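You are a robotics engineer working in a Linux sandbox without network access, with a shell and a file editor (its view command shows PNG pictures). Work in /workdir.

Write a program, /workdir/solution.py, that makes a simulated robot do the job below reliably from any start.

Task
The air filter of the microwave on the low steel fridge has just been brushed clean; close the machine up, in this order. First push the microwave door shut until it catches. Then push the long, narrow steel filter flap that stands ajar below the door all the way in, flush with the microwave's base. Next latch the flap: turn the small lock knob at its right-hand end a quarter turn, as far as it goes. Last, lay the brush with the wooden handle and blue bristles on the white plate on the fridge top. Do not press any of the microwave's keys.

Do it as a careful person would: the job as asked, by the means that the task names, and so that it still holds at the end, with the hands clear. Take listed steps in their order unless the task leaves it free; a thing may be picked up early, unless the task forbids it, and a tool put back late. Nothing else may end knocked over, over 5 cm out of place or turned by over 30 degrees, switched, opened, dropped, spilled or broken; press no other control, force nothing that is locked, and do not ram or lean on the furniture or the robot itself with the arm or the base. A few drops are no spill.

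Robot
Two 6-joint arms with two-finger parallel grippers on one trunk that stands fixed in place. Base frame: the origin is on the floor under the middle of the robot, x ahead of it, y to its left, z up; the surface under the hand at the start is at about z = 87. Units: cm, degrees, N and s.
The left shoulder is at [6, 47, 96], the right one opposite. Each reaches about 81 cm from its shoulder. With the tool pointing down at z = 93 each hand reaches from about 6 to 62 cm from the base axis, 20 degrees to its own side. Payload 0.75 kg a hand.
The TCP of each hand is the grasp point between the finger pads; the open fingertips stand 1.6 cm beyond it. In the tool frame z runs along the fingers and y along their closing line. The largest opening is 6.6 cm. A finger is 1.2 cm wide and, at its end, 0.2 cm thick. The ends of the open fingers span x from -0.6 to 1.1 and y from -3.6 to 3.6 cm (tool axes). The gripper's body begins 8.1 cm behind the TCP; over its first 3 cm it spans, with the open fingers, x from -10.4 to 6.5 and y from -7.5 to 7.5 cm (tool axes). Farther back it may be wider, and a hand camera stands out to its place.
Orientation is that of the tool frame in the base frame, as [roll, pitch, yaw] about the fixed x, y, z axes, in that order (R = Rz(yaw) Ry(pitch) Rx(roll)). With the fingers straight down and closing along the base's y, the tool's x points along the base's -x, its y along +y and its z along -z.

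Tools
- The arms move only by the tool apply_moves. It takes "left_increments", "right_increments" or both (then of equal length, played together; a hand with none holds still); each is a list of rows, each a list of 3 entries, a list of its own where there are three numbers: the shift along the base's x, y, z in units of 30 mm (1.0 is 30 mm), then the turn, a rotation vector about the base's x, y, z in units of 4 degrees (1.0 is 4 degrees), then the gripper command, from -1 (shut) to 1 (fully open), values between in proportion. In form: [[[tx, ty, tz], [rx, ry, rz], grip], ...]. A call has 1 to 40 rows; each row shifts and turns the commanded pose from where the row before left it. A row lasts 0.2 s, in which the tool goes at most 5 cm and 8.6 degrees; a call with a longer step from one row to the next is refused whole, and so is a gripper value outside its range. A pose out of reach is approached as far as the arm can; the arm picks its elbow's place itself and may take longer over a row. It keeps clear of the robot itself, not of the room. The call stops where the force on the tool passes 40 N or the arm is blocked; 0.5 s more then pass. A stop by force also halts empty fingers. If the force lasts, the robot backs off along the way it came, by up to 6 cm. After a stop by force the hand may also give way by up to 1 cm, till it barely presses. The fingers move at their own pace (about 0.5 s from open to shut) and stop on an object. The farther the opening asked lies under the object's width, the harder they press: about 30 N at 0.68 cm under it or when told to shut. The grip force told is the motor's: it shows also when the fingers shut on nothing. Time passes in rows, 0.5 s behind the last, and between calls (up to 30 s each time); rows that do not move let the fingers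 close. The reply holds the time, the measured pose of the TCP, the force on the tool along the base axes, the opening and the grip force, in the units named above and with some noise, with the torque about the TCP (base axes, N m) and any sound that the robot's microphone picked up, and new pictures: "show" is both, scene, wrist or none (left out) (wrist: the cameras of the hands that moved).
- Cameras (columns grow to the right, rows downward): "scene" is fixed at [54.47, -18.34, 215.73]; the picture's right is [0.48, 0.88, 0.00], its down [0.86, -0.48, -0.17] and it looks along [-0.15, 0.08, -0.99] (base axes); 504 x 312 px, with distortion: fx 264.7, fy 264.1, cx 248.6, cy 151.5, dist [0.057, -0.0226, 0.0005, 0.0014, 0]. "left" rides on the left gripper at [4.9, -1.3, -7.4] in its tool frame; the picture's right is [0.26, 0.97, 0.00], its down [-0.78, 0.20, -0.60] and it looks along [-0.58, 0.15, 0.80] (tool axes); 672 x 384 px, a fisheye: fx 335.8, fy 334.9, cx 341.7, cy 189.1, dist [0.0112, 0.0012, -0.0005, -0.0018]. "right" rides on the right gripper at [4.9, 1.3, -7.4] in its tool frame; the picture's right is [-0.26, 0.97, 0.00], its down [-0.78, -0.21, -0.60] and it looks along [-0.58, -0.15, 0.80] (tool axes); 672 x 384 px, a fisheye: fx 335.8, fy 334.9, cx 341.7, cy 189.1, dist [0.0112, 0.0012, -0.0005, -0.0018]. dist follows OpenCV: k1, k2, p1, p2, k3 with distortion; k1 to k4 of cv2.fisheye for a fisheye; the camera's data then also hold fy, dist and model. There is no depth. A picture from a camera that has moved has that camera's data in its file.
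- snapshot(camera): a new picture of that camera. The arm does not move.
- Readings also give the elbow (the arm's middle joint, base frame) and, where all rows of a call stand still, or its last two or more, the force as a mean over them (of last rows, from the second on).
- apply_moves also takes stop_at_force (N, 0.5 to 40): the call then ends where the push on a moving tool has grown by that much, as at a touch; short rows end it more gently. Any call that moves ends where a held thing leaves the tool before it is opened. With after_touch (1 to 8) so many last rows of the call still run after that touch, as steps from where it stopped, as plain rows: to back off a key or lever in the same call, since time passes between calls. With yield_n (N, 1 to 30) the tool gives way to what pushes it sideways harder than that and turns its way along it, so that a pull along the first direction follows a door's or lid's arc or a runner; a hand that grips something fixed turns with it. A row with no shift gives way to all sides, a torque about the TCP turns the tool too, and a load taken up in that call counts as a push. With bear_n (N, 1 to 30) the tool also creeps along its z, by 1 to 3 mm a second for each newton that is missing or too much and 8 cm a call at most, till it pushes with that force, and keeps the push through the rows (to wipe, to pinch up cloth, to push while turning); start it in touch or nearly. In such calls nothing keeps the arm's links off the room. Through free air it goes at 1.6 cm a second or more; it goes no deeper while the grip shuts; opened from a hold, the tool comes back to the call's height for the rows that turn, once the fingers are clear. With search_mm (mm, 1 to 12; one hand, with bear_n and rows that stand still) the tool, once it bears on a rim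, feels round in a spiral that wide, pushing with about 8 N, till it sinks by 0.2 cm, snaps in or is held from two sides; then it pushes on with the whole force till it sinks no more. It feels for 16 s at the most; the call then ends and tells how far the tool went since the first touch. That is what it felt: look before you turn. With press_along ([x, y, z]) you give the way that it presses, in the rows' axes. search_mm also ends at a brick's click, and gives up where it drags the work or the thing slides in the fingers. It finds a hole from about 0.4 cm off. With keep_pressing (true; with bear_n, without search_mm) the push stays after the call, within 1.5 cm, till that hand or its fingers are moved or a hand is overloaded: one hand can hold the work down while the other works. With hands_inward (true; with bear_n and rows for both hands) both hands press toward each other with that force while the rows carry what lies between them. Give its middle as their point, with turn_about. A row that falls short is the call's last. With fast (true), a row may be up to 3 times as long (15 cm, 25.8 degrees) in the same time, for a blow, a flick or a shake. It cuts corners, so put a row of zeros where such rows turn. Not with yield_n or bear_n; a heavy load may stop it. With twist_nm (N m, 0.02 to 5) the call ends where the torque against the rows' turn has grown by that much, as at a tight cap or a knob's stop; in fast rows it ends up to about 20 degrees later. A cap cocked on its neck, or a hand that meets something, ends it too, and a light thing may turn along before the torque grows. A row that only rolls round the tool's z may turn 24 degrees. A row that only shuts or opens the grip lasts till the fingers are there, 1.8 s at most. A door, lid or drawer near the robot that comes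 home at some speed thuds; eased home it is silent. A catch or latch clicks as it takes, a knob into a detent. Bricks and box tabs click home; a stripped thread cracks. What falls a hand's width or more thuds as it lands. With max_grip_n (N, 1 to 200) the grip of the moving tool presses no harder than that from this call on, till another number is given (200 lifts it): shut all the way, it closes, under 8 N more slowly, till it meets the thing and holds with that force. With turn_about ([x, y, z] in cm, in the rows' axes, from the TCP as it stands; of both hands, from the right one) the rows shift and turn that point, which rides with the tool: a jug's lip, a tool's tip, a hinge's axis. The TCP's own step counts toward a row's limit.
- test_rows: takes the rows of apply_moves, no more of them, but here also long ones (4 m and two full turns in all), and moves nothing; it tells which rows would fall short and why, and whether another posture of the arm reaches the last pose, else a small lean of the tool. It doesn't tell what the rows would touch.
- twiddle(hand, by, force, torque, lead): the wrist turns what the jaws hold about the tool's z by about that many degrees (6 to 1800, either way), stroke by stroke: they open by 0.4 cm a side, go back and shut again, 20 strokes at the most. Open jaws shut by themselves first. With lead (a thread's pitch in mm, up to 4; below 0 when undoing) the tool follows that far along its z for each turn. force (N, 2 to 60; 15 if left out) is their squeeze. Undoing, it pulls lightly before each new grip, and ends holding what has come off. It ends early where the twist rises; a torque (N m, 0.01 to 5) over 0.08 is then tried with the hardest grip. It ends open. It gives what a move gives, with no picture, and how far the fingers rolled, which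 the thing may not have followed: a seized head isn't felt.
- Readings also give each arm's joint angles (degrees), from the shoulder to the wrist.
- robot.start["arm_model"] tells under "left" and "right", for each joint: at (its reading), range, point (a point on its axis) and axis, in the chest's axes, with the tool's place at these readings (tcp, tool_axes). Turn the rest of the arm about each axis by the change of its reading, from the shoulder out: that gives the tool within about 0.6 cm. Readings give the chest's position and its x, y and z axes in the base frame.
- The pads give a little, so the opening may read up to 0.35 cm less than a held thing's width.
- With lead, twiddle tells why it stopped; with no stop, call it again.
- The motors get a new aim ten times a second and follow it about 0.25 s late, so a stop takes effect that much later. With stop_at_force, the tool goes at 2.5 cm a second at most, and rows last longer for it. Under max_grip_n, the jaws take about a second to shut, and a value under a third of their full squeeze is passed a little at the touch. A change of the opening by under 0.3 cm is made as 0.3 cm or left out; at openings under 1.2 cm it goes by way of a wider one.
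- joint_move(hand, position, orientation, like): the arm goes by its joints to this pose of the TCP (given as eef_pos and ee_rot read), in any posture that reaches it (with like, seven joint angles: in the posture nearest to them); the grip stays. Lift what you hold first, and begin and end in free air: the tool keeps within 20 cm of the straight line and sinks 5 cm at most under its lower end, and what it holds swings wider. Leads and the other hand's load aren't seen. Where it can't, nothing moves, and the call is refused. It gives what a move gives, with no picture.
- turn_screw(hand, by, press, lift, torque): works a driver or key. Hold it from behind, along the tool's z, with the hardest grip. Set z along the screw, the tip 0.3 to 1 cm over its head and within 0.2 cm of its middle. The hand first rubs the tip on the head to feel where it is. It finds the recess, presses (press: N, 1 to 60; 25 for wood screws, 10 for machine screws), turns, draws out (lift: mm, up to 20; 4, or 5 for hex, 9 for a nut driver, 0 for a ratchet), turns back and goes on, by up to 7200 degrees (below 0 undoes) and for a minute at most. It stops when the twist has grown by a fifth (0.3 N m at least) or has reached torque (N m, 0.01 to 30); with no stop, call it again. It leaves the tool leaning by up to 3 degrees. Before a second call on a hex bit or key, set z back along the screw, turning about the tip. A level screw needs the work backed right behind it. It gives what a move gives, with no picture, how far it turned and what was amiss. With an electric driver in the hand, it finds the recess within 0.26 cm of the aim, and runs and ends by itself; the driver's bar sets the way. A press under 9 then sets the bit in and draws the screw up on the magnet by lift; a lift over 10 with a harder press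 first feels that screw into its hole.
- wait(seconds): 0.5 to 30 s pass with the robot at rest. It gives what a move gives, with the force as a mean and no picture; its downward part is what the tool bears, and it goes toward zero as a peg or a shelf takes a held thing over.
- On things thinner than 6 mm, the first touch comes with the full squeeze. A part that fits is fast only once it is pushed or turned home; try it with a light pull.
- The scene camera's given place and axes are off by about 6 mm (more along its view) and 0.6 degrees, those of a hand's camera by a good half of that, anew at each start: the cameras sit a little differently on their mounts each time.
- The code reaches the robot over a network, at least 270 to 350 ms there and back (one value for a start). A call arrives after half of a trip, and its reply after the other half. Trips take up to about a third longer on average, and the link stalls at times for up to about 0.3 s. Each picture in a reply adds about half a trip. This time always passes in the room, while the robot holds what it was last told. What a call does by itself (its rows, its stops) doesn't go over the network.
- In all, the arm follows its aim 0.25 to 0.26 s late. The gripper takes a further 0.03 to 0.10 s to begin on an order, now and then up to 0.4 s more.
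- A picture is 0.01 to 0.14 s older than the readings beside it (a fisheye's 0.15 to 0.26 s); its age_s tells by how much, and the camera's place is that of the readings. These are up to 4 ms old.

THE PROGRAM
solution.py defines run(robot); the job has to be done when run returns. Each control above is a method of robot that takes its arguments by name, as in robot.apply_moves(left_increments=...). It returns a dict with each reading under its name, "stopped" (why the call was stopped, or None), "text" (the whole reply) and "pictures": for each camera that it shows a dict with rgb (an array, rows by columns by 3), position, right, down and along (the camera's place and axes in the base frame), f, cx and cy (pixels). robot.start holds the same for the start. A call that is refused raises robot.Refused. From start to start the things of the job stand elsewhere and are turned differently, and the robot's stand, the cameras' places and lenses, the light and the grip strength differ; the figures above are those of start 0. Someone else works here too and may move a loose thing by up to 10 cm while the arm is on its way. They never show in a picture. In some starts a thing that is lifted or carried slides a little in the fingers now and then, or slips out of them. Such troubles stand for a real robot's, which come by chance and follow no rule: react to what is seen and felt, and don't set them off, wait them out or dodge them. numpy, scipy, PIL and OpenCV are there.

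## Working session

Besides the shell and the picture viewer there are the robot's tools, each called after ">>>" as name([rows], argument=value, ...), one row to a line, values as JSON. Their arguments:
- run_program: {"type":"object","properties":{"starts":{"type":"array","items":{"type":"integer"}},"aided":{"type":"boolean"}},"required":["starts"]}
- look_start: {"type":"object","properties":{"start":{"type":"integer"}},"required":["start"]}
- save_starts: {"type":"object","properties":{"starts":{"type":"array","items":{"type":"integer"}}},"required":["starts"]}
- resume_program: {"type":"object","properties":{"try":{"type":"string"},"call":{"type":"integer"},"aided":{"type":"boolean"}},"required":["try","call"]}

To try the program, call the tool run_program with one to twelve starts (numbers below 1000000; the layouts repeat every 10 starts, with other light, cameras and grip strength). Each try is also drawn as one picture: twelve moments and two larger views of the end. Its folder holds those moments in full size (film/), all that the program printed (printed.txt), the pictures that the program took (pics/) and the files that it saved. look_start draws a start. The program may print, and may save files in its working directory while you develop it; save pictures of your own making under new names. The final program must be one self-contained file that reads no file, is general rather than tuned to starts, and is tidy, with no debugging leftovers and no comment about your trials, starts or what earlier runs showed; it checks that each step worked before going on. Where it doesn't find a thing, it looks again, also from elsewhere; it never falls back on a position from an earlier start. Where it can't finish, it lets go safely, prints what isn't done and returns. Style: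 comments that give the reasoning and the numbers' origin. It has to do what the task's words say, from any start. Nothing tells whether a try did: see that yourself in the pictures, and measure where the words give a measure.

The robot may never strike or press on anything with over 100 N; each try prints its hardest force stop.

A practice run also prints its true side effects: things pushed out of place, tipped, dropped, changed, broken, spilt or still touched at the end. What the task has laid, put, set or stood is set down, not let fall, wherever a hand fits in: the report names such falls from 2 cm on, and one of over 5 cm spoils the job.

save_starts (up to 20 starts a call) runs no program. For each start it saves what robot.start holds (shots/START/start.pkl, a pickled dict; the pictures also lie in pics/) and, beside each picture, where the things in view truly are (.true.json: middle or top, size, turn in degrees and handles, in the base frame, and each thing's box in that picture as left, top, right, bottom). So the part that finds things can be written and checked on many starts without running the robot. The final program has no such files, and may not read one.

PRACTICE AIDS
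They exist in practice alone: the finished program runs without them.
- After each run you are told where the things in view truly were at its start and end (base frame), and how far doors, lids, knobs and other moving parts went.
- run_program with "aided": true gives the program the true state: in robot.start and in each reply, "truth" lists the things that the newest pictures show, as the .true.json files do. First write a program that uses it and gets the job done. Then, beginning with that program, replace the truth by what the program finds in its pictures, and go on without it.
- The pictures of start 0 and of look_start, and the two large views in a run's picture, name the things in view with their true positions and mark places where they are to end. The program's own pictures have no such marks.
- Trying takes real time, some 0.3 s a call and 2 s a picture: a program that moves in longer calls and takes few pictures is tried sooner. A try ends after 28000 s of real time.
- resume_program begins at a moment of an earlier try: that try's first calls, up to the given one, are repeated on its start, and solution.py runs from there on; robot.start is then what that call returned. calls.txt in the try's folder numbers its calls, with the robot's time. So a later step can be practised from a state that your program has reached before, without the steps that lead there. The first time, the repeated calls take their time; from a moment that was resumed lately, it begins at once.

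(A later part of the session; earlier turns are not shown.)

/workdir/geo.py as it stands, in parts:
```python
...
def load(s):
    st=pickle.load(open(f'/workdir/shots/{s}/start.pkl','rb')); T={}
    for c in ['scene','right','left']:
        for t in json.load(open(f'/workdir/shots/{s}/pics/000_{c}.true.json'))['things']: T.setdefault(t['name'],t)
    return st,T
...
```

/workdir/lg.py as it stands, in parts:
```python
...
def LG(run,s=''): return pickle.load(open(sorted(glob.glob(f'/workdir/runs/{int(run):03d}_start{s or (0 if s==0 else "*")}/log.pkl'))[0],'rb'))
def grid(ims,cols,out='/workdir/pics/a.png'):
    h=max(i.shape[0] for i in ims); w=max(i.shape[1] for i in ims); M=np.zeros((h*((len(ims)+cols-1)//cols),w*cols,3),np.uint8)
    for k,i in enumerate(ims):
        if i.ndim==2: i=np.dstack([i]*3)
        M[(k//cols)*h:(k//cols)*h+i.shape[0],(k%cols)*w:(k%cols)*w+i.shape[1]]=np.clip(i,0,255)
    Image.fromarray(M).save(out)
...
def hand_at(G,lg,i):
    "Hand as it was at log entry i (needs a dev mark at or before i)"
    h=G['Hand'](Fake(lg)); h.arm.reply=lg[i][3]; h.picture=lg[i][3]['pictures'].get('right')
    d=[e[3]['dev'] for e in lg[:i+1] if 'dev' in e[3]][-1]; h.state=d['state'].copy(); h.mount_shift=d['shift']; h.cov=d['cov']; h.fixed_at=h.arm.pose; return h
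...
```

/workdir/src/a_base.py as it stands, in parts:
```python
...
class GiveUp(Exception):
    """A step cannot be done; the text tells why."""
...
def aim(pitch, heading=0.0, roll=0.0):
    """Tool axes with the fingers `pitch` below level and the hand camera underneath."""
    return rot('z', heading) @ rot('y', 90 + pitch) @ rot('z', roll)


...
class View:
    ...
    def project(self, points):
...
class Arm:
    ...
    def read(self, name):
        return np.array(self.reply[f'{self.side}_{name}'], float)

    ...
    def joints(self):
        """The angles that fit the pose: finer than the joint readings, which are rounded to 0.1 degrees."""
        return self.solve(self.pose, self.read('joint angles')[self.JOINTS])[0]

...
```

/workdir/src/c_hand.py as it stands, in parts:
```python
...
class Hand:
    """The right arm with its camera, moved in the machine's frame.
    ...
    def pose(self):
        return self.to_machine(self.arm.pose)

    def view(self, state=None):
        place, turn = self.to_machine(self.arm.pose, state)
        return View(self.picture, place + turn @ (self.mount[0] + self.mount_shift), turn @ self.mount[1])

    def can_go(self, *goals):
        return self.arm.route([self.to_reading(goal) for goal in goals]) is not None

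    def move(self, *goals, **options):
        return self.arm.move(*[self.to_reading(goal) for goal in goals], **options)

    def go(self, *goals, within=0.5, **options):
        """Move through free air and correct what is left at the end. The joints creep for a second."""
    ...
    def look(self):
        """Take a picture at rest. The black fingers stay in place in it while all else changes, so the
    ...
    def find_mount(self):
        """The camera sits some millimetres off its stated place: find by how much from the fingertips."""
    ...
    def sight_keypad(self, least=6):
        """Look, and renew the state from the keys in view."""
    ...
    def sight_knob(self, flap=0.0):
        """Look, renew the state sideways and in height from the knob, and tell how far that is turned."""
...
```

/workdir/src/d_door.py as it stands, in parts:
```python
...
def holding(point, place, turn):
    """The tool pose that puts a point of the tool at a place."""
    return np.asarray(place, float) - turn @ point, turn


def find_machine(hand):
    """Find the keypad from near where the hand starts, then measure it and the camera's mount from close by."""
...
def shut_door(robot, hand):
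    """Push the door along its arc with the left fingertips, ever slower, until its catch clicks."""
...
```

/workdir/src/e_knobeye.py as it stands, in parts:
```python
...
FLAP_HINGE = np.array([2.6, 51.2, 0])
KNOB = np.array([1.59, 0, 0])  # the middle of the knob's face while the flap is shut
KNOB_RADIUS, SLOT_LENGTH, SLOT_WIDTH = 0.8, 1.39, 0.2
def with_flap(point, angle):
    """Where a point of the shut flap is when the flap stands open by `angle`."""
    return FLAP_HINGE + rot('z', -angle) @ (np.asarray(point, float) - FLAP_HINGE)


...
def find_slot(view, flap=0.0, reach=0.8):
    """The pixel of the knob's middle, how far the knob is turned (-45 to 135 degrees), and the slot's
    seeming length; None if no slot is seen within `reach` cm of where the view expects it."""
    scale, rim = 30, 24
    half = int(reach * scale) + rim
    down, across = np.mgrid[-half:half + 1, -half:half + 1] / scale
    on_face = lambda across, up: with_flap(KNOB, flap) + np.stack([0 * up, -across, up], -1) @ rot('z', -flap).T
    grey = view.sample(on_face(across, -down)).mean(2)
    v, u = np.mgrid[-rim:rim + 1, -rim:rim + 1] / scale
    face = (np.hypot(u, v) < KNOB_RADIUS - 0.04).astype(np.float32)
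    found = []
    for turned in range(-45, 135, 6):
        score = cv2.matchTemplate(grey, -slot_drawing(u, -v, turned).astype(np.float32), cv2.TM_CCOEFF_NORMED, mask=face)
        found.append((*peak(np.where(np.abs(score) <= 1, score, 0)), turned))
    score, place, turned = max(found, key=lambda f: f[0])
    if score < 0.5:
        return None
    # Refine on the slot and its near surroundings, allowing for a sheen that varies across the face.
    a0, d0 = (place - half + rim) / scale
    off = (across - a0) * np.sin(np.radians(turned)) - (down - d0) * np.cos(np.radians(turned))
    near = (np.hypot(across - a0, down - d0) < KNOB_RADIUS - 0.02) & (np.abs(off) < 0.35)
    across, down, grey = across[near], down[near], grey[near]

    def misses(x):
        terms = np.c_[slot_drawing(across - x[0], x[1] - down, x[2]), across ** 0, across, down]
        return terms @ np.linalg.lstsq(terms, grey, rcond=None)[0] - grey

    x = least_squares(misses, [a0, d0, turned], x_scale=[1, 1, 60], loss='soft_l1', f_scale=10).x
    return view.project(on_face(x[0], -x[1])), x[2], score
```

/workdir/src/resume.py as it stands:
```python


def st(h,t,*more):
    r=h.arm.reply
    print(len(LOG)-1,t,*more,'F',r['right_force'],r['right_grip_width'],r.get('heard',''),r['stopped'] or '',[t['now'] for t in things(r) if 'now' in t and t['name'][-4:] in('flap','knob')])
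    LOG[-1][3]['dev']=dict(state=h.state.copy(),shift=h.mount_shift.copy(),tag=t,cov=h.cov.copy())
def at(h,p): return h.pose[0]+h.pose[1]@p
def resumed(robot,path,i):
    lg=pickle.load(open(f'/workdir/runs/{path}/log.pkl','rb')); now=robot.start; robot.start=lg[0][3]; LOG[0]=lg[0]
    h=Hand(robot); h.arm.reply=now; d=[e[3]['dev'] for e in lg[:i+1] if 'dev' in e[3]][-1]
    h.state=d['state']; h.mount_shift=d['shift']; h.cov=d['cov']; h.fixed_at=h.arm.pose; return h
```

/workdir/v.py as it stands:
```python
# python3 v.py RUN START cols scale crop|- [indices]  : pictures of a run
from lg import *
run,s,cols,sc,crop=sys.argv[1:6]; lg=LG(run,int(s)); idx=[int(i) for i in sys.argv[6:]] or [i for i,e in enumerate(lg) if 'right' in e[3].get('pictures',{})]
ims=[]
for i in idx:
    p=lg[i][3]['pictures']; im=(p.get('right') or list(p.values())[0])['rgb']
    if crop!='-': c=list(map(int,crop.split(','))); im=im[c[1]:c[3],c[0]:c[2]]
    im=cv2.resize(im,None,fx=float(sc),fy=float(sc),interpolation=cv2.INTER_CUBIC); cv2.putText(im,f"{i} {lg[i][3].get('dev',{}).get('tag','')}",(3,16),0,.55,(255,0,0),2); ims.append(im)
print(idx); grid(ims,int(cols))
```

```bash
cd /workdir; python3 -c "
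from geo import *
for s in range(20):
    st,T=load(s)
    b=T.get('pastry brush',{}); p=T.get('side plate',{}); k=T.get('filter lock knob',{}); d=T.get('microwave door',{})
    print(s, st['right_eef_pos'], 'door',d.get('pivot'),d.get('now'),'flap',T.get('air filter flap',{}).get('now'),'brush',b.get('centre'),b.get('yaw'),'plate',p.get('centre'), [ (n,t['centre'],t.get('size')) for n,t in T.items() if 'key' not in n and n not in ('pastry brush','side plate','filter lock knob','microwave door','air filter flap') and 'chicken' not in n and 'wing' not in n])
"; python3 -c "
from lg import *
lg=LG(10,1)
for i in (11,12,13): print(i, lg[i][3]['text'][:900]); print(len(lg[i][2].get('right_increments',[])))
"; cat shots/0/pics/000_right.true.json | head -c 1500
```

```text
0 [29.03, -20.31, 116.23] door [45.1, 41.1, 87.0] 20.0 flap 15.0 brush [44.7, -24.8, 87.6] 60.0 plate [67.2, -33.7, 88.0] []
1 [30.23, -18.49, 116.21] door [50.0, 41.1, 87.0] 20.0 flap 15.0 brush [41.9, -25.0, 87.6] -55.0 plate [65.2, -28.3, 88.0] []
2 [29.69, -19.34, 116.19] door [50.0, 41.1, 87.0] 20.0 flap 15.0 brush [47.7, -20.8, 87.6] -162.0 plate [73.4, -30.4, 88.0] []
3 [27.6, -22.23, 116.25] door [45.0, 41.1, 87.0] 20.0 flap 15.0 brush [40.4, -25.9, 87.6] -150.0 plate [65.5, -26.0, 88.0] []
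4 [27.51, -22.35, 116.27] door [50.1, 41.1, 87.0] 20.0 flap 15.0 brush [43.8, -25.9, 87.6] 93.0 plate [66.8, -26.9, 88.0] []
5 [30.52, -18.1, 116.22] door [55.0, 41.1, 87.0] 20.0 flap 15.0 brush [53.6, -33.1, 87.6] 117.0 plate [76.4, -34.0, 88.0] []
6 [31.02, -28.11, 116.26] door [50.1, 36.1, 87.0] 20.0 flap 15.0 brush [40.2, -34.1, 87.6] 44.0 plate [65.5, -38.8, 88.0] []
7 [29.32, -19.92, 116.25] door [45.0, 41.1, 87.0] 20.0 flap 15.0 brush [44.3, -30.7, 87.6] 74.0 plate [63.4, -27.6, 88.0] []
8 [28.61, -20.93, 116.19] door [50.0, 41.1, 87.0] 20.0 flap 15.0 brush [39.3, -25.9, 87.6] -74.0 plate [64.2, -30.8, 88.0] []
9 [28.68, -20.84, 116.23] door [45.0, 41.1, 87.0] 20.0 flap 15.0 brush [33.5, -17.8, 87.6] -66.0 plate [61.2, -33.9, 88.0] []
10 [27.09, -22.83, 116.24] door [45.0, 41.1, 87.0] 20.0 flap 15.0 brush [44.7, -24.8, 87.6] 60.0 plate [67.2, -33.7, 88.0] []
11 [28.74, -20.76, 116.23] door [50.1, 41.1, 87.0] 20.0 flap 15.0 brush [41.9, -25.0, 87.6] -55.0 plate [65.2, -28.3, 88.0] []
12 [29.41, -19.83, 116.2] door [50.0, 41.1, 87.0] 20.0 flap 15.0 brush [47.7, -20.8, 87.6] -162.0 plate [73.4, -30.4, 88.0] []
13 [29.48, -19.67, 116.21] door [45.1, 41.1, 87.0] 20.0 flap 15.0 brush [40.4, -25.9, 87.6] -150.0 plate [65.5, -26.0, 88.0] []
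14 [29.36, -19.94, 116.24] door [50.1, 41.1, 87.0] 20.0 flap 15.0 brush [43.8, -25.9, 87.6] 93.0 plate [66.8, -26.9, 88.0] []
15 [30.02, -18.93, 116.24] door [55.1, 41.1, 87.0] 20.0 flap 15.0 brush [53.6, -33.1, 87.6] 117.0 plate [76.4, -34.0, 88.0] []
16 [27.2, -22.75, 116.29] door [50.0, 36.1, 87.0] 20.0 flap 15.0 brush [40.2, -34.1, 87.6] 44.0 plate [65.5, -38.8, 88.0] []
17 [27.08, -22.87, 116.28] door [45.1, 41.1, 87.0] 20.0 flap 15.0 brush [44.3, -30.7, 87.6] 74.0 plate [63.4, -27.6, 88.0] []
18 [30.17, -18.58, 116.16] door [50.1, 41.1, 87.0] 20.0 flap 15.0 brush [39.3, -25.9, 87.6] -74.0 plate [64.2, -30.8, 88.0] []
19 [28.43, -21.2, 116.22] door [45.0, 41.1, 87.0] 20.0 flap 15.0 brush [33.5, -17.8, 87.6] -66.0 plate [61.2, -33.9, 88.0] []
11 time_s: 80.5
left_eef_pos: [28.51, 27.52, 116.52]
left_ee_rot: [-179.1, 16.2, -179.1]
left_force: [1.7, -1.6, 0.9]
left_mean force: [1.51, -1.75, 0.3]
left_torque: [0.02, -0.03, 0.0]
left_grip_width: 0.25
left_finger_force: 0.0
left_joint angles: [48.7, -16.7, 0.0, 88.7, -11.8, 96.5, 46.9]
left_elbow: [4.09, 49.2, 126.4]
right_eef_pos: [47.5, -9.27, 89.5]
right_ee_rot: [180.0, 58.4, -158.0]
right_force: [1.3, 1.1, -7.3]
right_mean force: [0.91, 1.58, -6.94]
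right_torque: [0.07, 0.15, 0.0]
right_grip_width: 6.61
right_finger_force: 0.0
right_joint angles: [50.7, 26.1, 0.0, 106.7, -106.6, 25.3, 124.2]
right_elbow: [17.7, -32.72, 120.29]
right joints allow a turn about the tool's z of: [50.0, -300.0]
chest position: [-0.01, 0.01, 95.99]
chest axes: [[1.0, 0.0, 0.0], [0.0, 1.0, 0.0], [0.0, 0.0, 1.0]]
1
12 time_s: 84.0
left_eef_pos: [28.53, 27.51, 116.53]
left_ee_rot: [-179.1, 16.3, -179.1]
left_force: [2.1, -5.4, 7.3]
left_torque: [0.25, 0.22, 0.11]
left_grip_width: 0.25
left_finger_force: 0.0
left_joint angles: [48.7, -16.7, 0.0, 88.7, -11.8, 96.4, 46.9]
left_elbow: [4.09, 49.2, 126.4]
right_eef_pos: [47.93, -8.6, 89.52]
right_ee_rot: [179.1, 59.0, -160.5]
right_force: [-3.1, -0.9, 3.1]
right_torque: [-0.04, 0.28, -0.19]
right_grip_width: 6.61
right_finger_force: 0.1
right_joint angles: [51.3, 27.5, 0.0, 104.4, -103.8, 26.8, 123.0]
right_elbow: [18.0, -32.1, 119.9]
right joints allow a turn about the tool's z of: [50.0, -290.0]
chest position: [-0.03, -0.0, 95.99]
chest axes: [[1.0, 0.0, 0.0002], [0.0, 1.0, 0.0002], [-0.0002, -0.0002, 1.0]]
stops so far: 1, the hardest at 40 N
stopped in row 12 (right hand): the force on the tool passed its limit at 40 N (the readings are from after the 
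12
13 time_s: 85.0
left_eef_pos: [28.53, 27.51, 116.52]
left_ee_rot: [-179.1, 16.3, -179.1]
left_force: [2.6, -4.6, 7.2]
left_mean force: [2.68, -4.84, 6.91]
left_torque: [0.24, 0.27, 0.07]
left_grip_width: 0.25
left_finger_force: 0.0
left_joint angles: [48.7, -16.7, 0.0, 88.8, -11.8, 96.4, 46.9]
left_elbow: [4.09, 49.2, 126.4]
right_eef_pos: [47.92, -8.61, 89.51]
right_ee_rot: [179.2, 59.0, -160.3]
right_force: [-2.9, -0.5, 2.7]
right_mean force: [-2.42, 0.03, 2.04]
right_torque: [0.01, 0.23, -0.25]
right_grip_width: 6.61
right_finger_force: 0.1
right_joint angles: [51.3, 27.5, 0.0, 104.4, -103.9, 26.8, 123.0]
right_elbow: [18.0, -32.1, 119.9]
right joints allow a turn about the tool's z of: [50.0, -290.0]
chest position: [-0.03, -0.0, 95.99]
chest axes: [[1.0, 0.0, 0.0002], [0.0, 1.0, 0.0001], [-0.0002, -0.0001, 1.0]]
stops so far: 1, the hardest at 40 N
1
{"time_s": 0.0, "things": [{"name": "microwave door", "centre": [37.5, 20.7, 107.2], "handles": [[25.8, 5.3, 105.5]], "moves": "turns", "axis": [0.0, 0.0, -1.0], "pivot": [45.1, 41.1, 87.0], "now": 20.0, "shut_open": [0.0, 105.0], "box": [500, -128, 724, 133]}, {"name": "air filter flap", "centre": [39.8, 15.0, 88.6], "handles": [[32.4, -9.0, 88.6]], "moves": "turns", "axis": [0.0, 0.0, -1.0], "pivot": [46.6, 40.3, 87.0], "now": 15.0, "shut_open": [0.0, 60.0], "box": [441, 8, 690, 81]}, {"name": "filter lock knob", "centre": [32.8, -9.1, 88.7], "handles": [[32.5, -9.0, 88.6]], "moves": "turns", "axis": [-0.97, 0.26, 0.0], "pivot": [33.1, -9.2, 88.6], "now": 90.0, "shut_open": [0.0, 90.0], "box": [448, 9, 469, 38]}, {"name": "pastry brush", "centre": [44.7, -24.8, 87.6], "size": [20.6, 3.6, 1.1], "yaw": 60.0, "tilt": 0, "foot_top_z": [87.0, 88.1], "handles": [[42.7, -28.1, 87.5]], "box": [257, 115, 425, 169]}, {"name":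 "side plate", "centre": [67.2, -33.7, 88.0], "size": [20.0, 19.7, 2.0], "yaw": 167.0, "tilt": 0, "foot_top_z": [87.0, 89.0], "box": [271, 226, 391, 298]}, {"name": "number one key", "centre": [44.0, -7.5, 113.1], "handles": [[43.7, -7.5, 113.1]], "moves": "slides", "axis": [1.0, 0.0, 0.0], "now": -0.0, "shut_open": [0.0, 0.2], "box": [583, 252, 614, 298]}, {"name": "number three key", "centre": [44.0, -7.5, 109.6], "handles": [[43.7, -7.5, 109.6]], "moves": "slides", "axis": [1.0, 0.0, 0.0], "now": -0.0, "shut_open": [0.0, 0.2], "box": [576, 240, 588, 256]}, {"n
```

```bash
cd /workdir; python3 - <<'E'
from geo import *
from lg import grid
ims=[]
for s in range(10):
    st,T=load(s); im=st['pictures']['right']['rgb'].copy(); cv2.putText(im,str(s),(3,20),0,.7,(255,0,0),2); ims.append(im)
grid(ims,3)
E
```

```text
(no output)
```

View /workdir/pics/a.png

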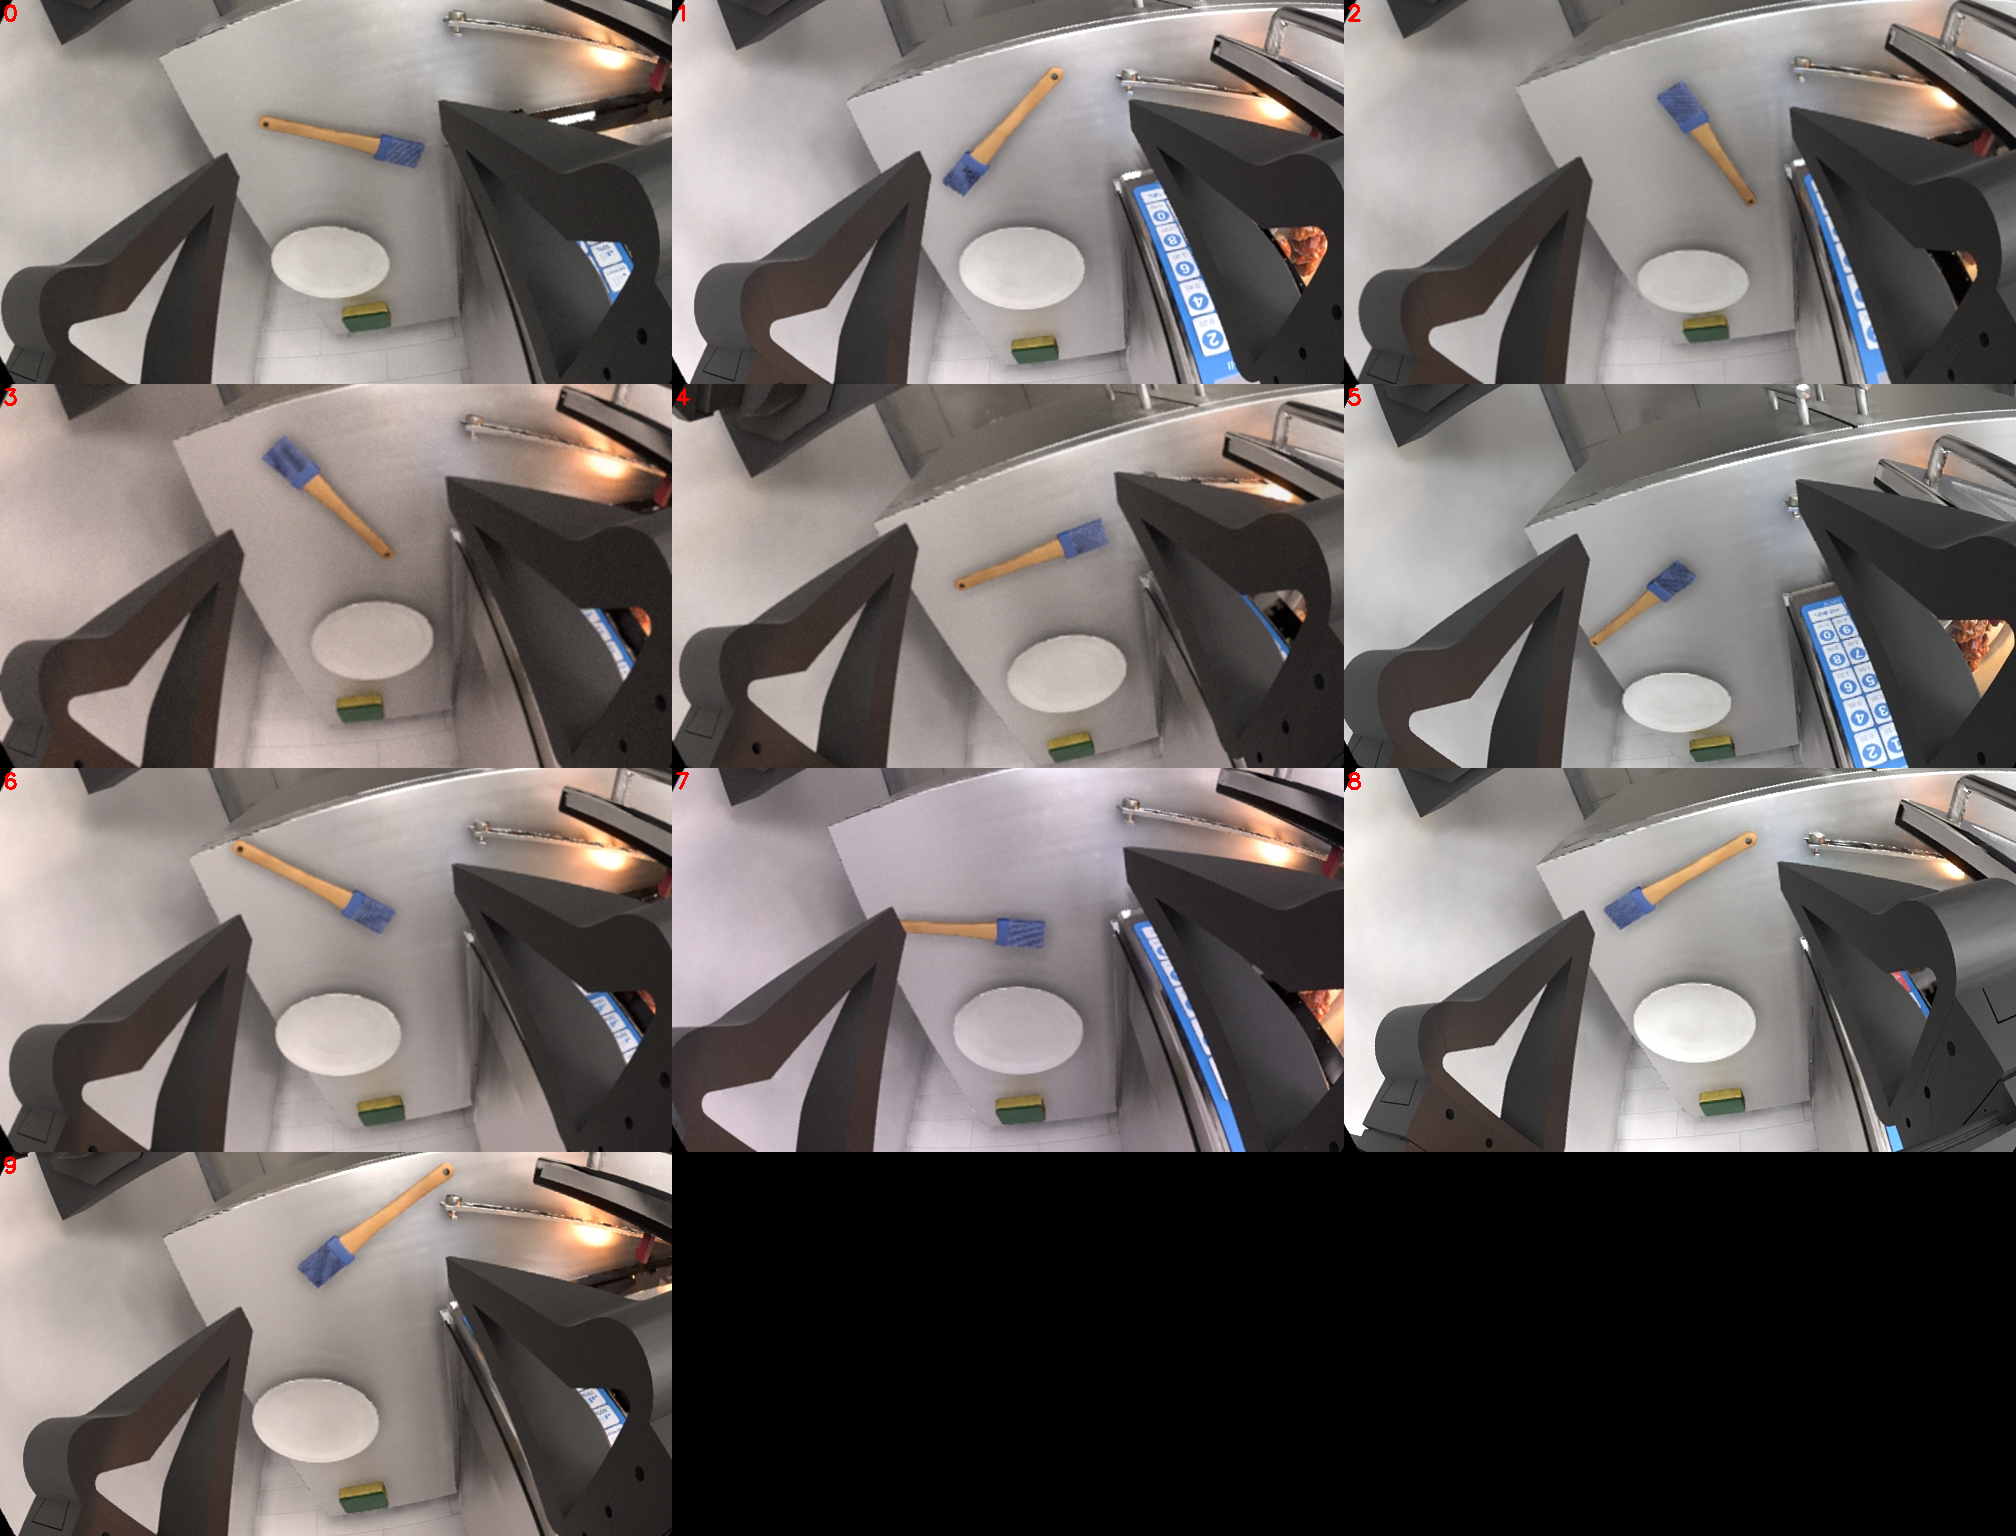

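```bash
cd /workdir; cat runs/009_start1/printed.txt | head -20; python3 v.py 9 1 3 1 - $(python3 -c "
from lg import *
lg=LG(9,1); print(*[i for i,e in enumerate(lg) if 'right' in e[3].get('pictures',{})][1:13])")
```

```text
16 pre True False [ 0.2  -0.44  0.03] F [1.7, 0.9, 3.2] 6.61  [15.0, 90.0]
19 8 True [-4.28  2.94  1.12] F [-6.5, -9.2, 4.3] 6.61  [8.3, 90.0]
21 3 0.025151705660201206 [ 0.08  2.57 -0.07] F [-7.0, -10.7, 4.0] 6.61  [3.0, 90.0]
25 out 0 -0.13915760169821953 [ 2.55  2.31 -0.36] F [-7.4, -10.0, 3.9] 6.61  [0.2, 90.0]
27 out -0.3 -0.031207220661701177 [ 2.71  2.41 -0.39] F [-8.8, -9.2, 4.2] 6.61  [-0.0, 90.0]
29 out -0.6 0.07333957381589656 [ 2.7   2.65 -0.6 ] F [-14.3, -9.8, 3.6] 6.61  [-0.0, 90.0]
32 check True True [-3.97 -3.02  3.28] [ 57.04  15.6  117.43 -99.5   30.39 119.02] F [5.8, 10.1, -6.8] 6.61  [0.0, 90.0]
34 near 0.37636913397215666 [ 0.44 -1.87  0.45] F [-8.6, -8.4, 3.2] 6.61  [0.0, 90.0]
36 nearer -0.16965603765087947 [ 1.96 -1.21  0.43] F [-8.2, -8.3, 3.4] 6.61  [0.0, 90.0]
39 at 0.03900641789014068 [ 2.48 -1.23  0.29] [  50.59   26.75  106.05 -106.12   25.29  120.79] F [7.1, 9.3, -4.6] 6.61  [0.0, 90.0]
41 press [ 2.37 -0.81  0.31] F [5.4, 5.5, -3.3] 5.02  [0.0, 90.0]
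43 stroke (array([308.34, 164.42]), np.float64(5.76790761570942), np.float32(0.7768211)) [ 1.92 -0.83 -0.23] F [2.6, 2.3, -3.0] 5.02  [0.2, 84.2]
46 back 5.896954894214442 [ 2.5  -1.32  0.34] F [4.4, 5.2, -4.4] 6.61  [0.1, 84.2]
48 press [ 2.4  -0.82  0.37] F [4.2, 3.2, -5.4] 5.0  [0.0, 84.1]
50 stroke (array([306.59, 159.47]), np.float64(6.44496940707494), np.float32(0.80824065)) [ 1.96 -0.87 -0.07] F [1.8, 2.9, -2.6] 5.0  [0.2, 83.6]
53 back 6.368617702147299 [ 2.5  -1.45  0.4 ] F [-0.4, 0.7, -4.8] 6.61  [0.1, 83.6]
55 press [ 2.35 -0.77  0.51] F [4.3, 3.4, -2.5] 5.0  [-0.0, 83.8]
57 stroke (array([305.77, 158.39]), np.float64(6.313708741373026), np.float32(0.7850786)) [ 1.94 -0.89 -0.02] F [1.7, 1.2, -2.6] 5.0  [0.0, 83.7]
60 back 6.3262542997587135 [ 2.52 -1.31  0.63] F [4.7, 7.6, -3.9] 6.61  [0.0, 83.7]
62 press [ 2.27 -0.79  0.54] F [2.2, 1.5, -4.9] 5.0  [0.0, 83.7]
[2, 5, 16, 19, 21, 25, 27, 29, 32, 34, 36, 39]
```

View /workdir/pics/a.png

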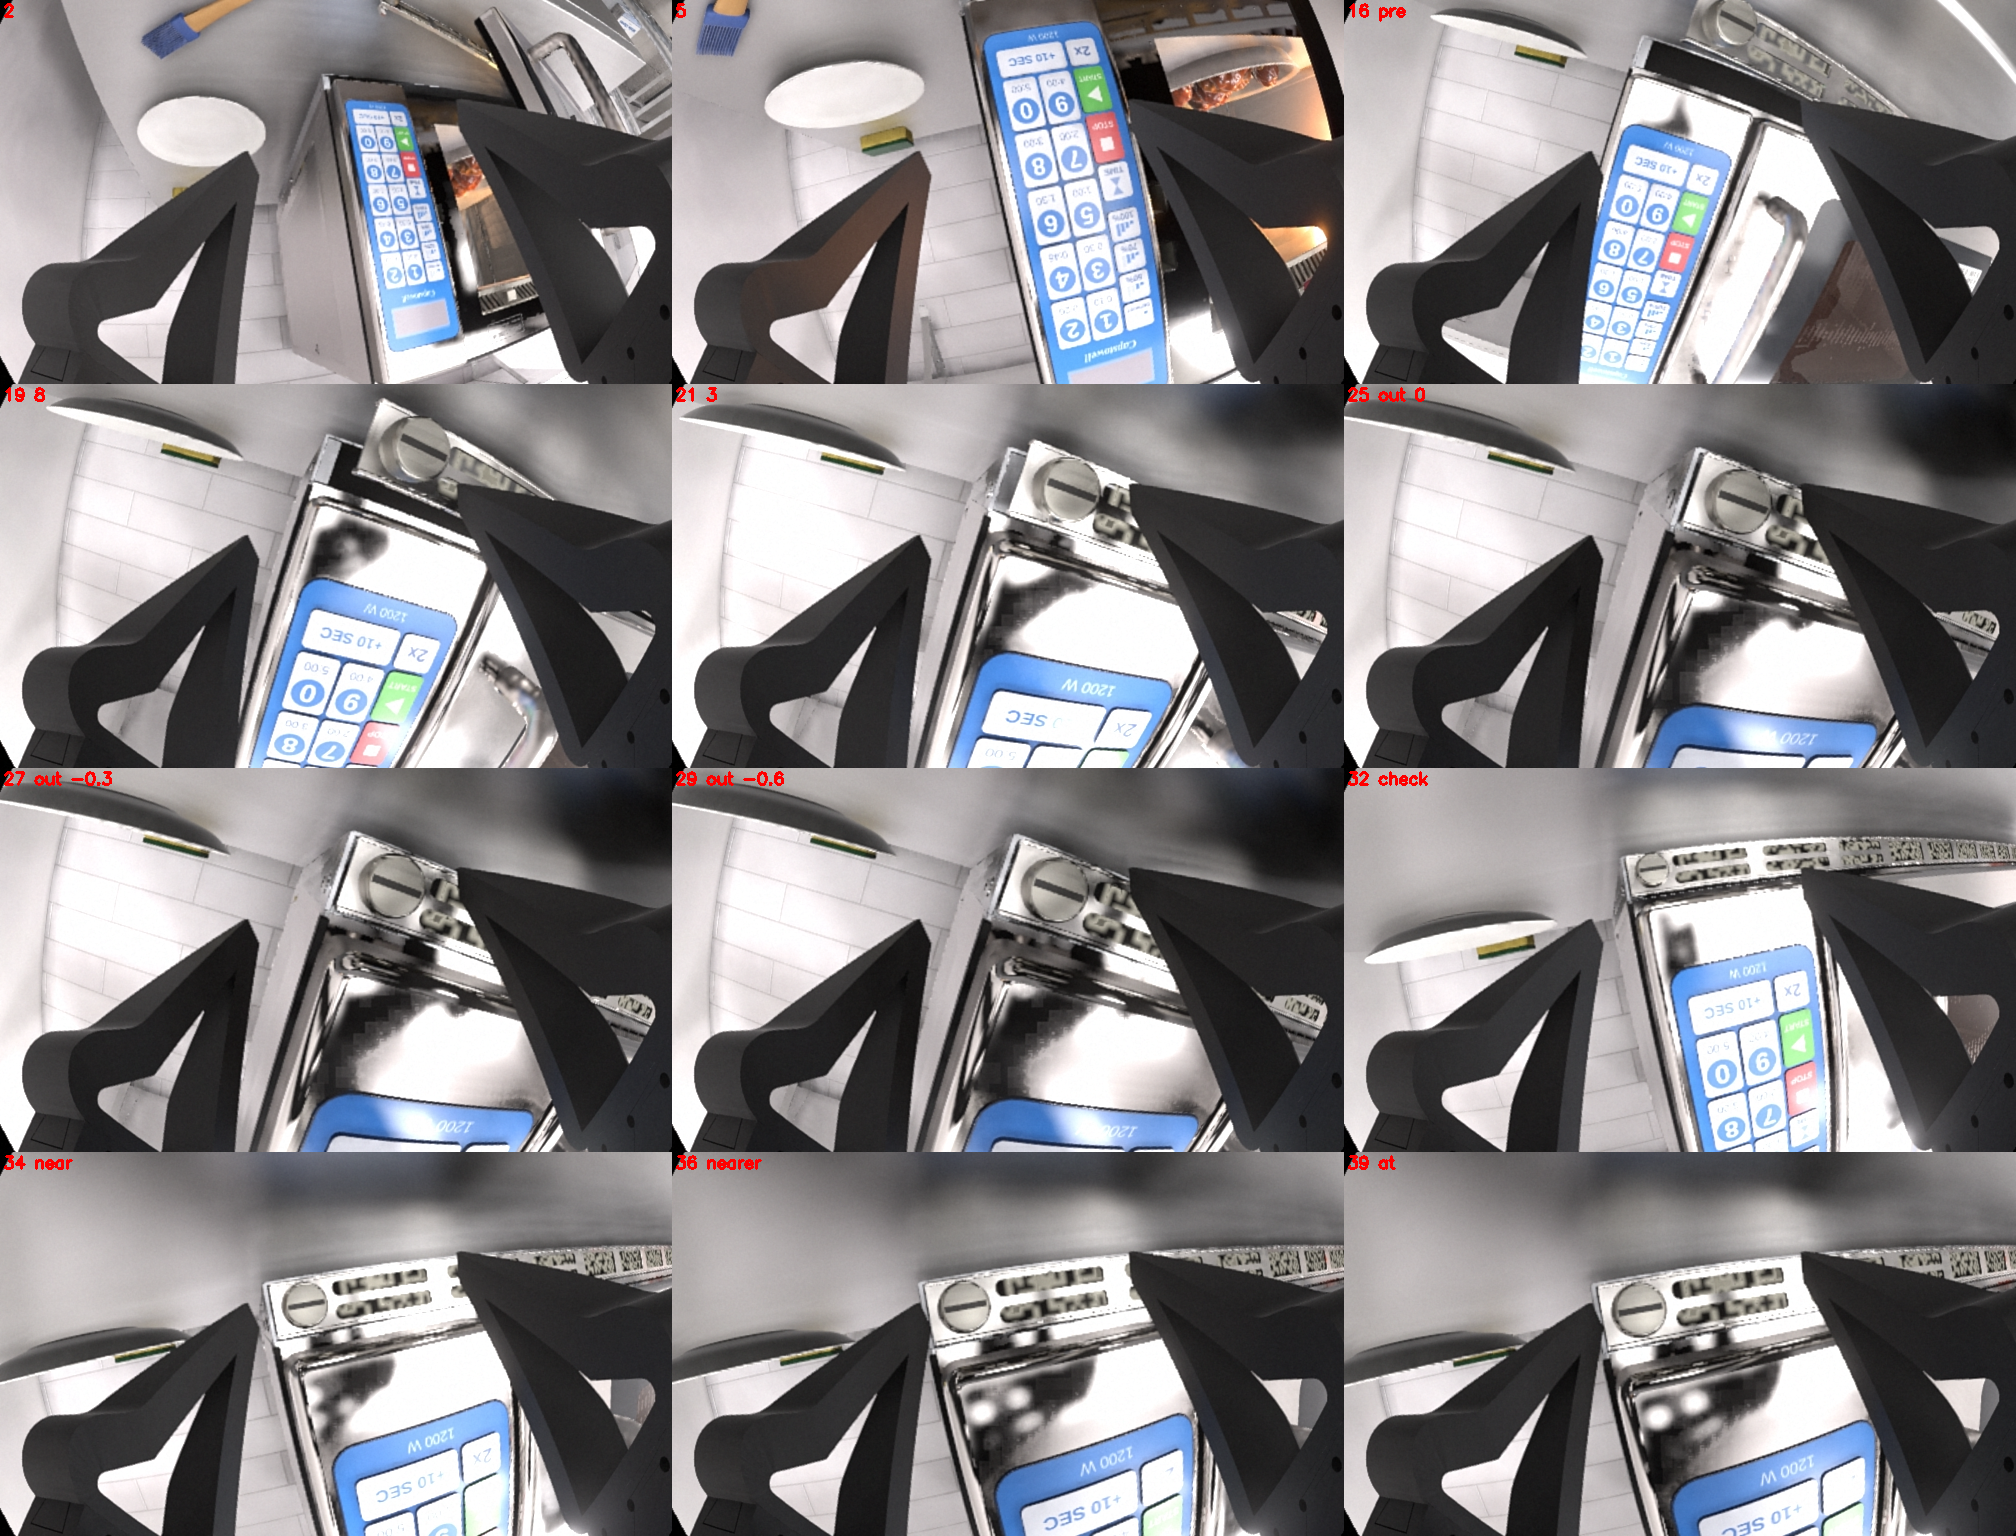

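```bash
cd /workdir/src; python3 - <<'E'
s=open('e_knobeye.py').read()
s=s.replace('''    """The pixel of the knob's middle, how far the knob is turned (-45 to 135 degrees), and the slot's
    seeming length; None if no slot is seen within `reach` cm of where the view expects it."""''','''    """The pixel of the knob's middle, how far the knob is turned (-45 to 135 degrees), and how well the
    slot matched; None if no slot is seen within `reach` cm of where the view expects it."""''')
open('e_knobeye.py','w').write(s)
E
cat > f_flap.py <<'E'


# ---------------------------------------------------------------- the flap and its knob

# The upper corners of the open fingers' ends, in the tool frame.
LEFT_TIP, RIGHT_TIP = np.array([-0.19, 3.3, 1.6]), np.array([-0.19, -3.3, 1.6])


def on_flap(angle, height, depth=0.0):
    """The left fingertip on the flap, 2.3 cm left of the knob and `depth` behind its face. The hand lies
    flat, to pass under the control panel, and is rolled to lift its camera off the fridge top."""
    return holding(LEFT_TIP, with_flap([FLAP_HINGE[0] + depth, 2.3, height], angle), aim(24, 0, -35))


def by_knob(x, y, z):
    """The right fingertip at a place near the knob. Turned by 20 degrees, the finger passes the corner of
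    the control panel; at this pitch the camera just clears the fridge top."""
    return holding(RIGHT_TIP, [x, y, z], aim(31, 20))


def flap_angle(hand):
    """How far the flap stands open, from a picture of both the keypad and the knob; None if it is not seen."""
    for place in ((-4, -3, 3), (-5, -6, 3.5), (-6, -1, 3)):
        if hand.can_go(by_knob(*place)):
            hand.go(by_knob(*place))
            slots = [find_slot(hand.view(), angle, 0.5) for angle in (0, 2, 4)] if hand.sight_keypad(3) else []
            if any(slots):
                pixel, angles = max(filter(None, slots), key=lambda slot: slot[2])[0], np.arange(-2, 6, 0.05)
                places = hand.view().project([with_flap(KNOB, angle) for angle in angles])
                return angles[np.linalg.norm(places - pixel, axis=1).argmin()]
    return None


def shut_flap(hand):
    """Push the flap along its arc till it bears on the base, and see that it is flush."""
    for _ in range(3):
        # Come down from above, well outside the flap, and stay high over what lies on the fridge.
        hand.go((on_flap(20, 8)[0], aim(35, 0, -28)), on_flap(20, 2.5))
        hand.sight_keypad()
        hand.find_mount()
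        hand.go(on_flap(19, 1.2), within=0.25)
        hand.move(on_flap(13, 1.2), on_flap(8, 1.2), step=1.2, rest=3)
        hand.sight_keypad(3)
        hand.move(on_flap(3, 0), step=1.2, rest=3)
        hand.sight_knob(3)
        hand.move(on_flap(1.5, -0.2), rest=2)
        for depth in np.arange(0, 1.3, 0.3):
            free = hand.move(on_flap(0, -0.2, depth), rest=3, touching=True)
            st(hand, 'depth %.1f' % depth, at(hand, LEFT_TIP))
            # 0.4 cm of lag is a push of about 7 N, several times what the flap's hinge takes.
            if not free or on_flap(0, -0.2, depth)[0][0] - hand.pose[0][0] > 0.4:
                break
        hand.move(on_flap(0, 0.3, -3), on_flap(0, 2.5, -6))
        angle = flap_angle(hand)
        st(hand, 'flap', angle)
        if angle is not None and angle < 0.6:  # the measure is good to about 0.3 degrees
            return
    raise GiveUp('the flap does not go in flush')


def latch_flap(hand):
    """Roll the knob round with one fingertip till its slot stands upright and it goes no farther.

    The panel above and the fridge top below leave no room for two fingers to turn with it. A finger that
    presses on its right side and strokes downward turns it clockwise, by about 25 degrees a stroke.
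    """
    hand.find_mount()
    hand.go(by_knob(0.3, -1.9, 0.45), within=0.2)
    turned, press = hand.sight_knob(), 0.4
    for _ in range(14):
        hand.go(by_knob(2.1, -1.35, 0.3), within=0.15)
        hand.sight_knob()
        st(hand, 'at', at(hand, RIGHT_TIP), hand.arm.joints[4].round())
        side = press - KNOB_RADIUS
        hand.move(by_knob(2.1, side, 0.3), by_knob(2.1, side, -0.1), by_knob(2.1, side + 0.2, -0.6),
                  step=0.25, rest=3, touching=True)
        st(hand, 'stroke %.2f' % press, at(hand, RIGHT_TIP))
        hand.move(by_knob(2.1, -1.4, -0.55), step=0.4, rest=1, touching=True)
        before, turned = turned, hand.sight_knob()
        st(hand, 'off', turned, at(hand, RIGHT_TIP))
        if turned is None or before is None:
            continue
        if turned > 88 and turned - before < 1:  # the slot's angle is good to half a degree
            break
        if turned - before < 10 and turned < 88:
            press = min(press + 0.15, 0.85)
    hand.move(by_knob(0, -2.2, 0.2), step=1.0)
    angle = flap_angle(hand)
    st(hand, 'end', angle)
    if turned is None or turned < 87:
        raise GiveUp('the knob does not turn all the way')
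    if angle is None or angle > 0.6:
        raise GiveUp('the flap is not seen flush after latching')
E
cat > x5.py <<'E'


def run(robot):
    h=Hand(robot); find_machine(h)
    h.go((np.array([-11.,-1,15]),aim(38,12))); print(h.sight_keypad(), h.find_mount())
    shut_door(robot,h)
    shut_flap(h)
    latch_flap(h)
    h.go(by_knob(-6,-4,8),(np.array([-14.,-12,20]),aim(70,0))); h.look(); st(h,'survey')
E
cat a_base.py b_keys.py e_knobeye.py c_hand.py d_door.py f_flap.py resume.py x5.py dev.py > ../solution.py
```

```text
(no output)
```

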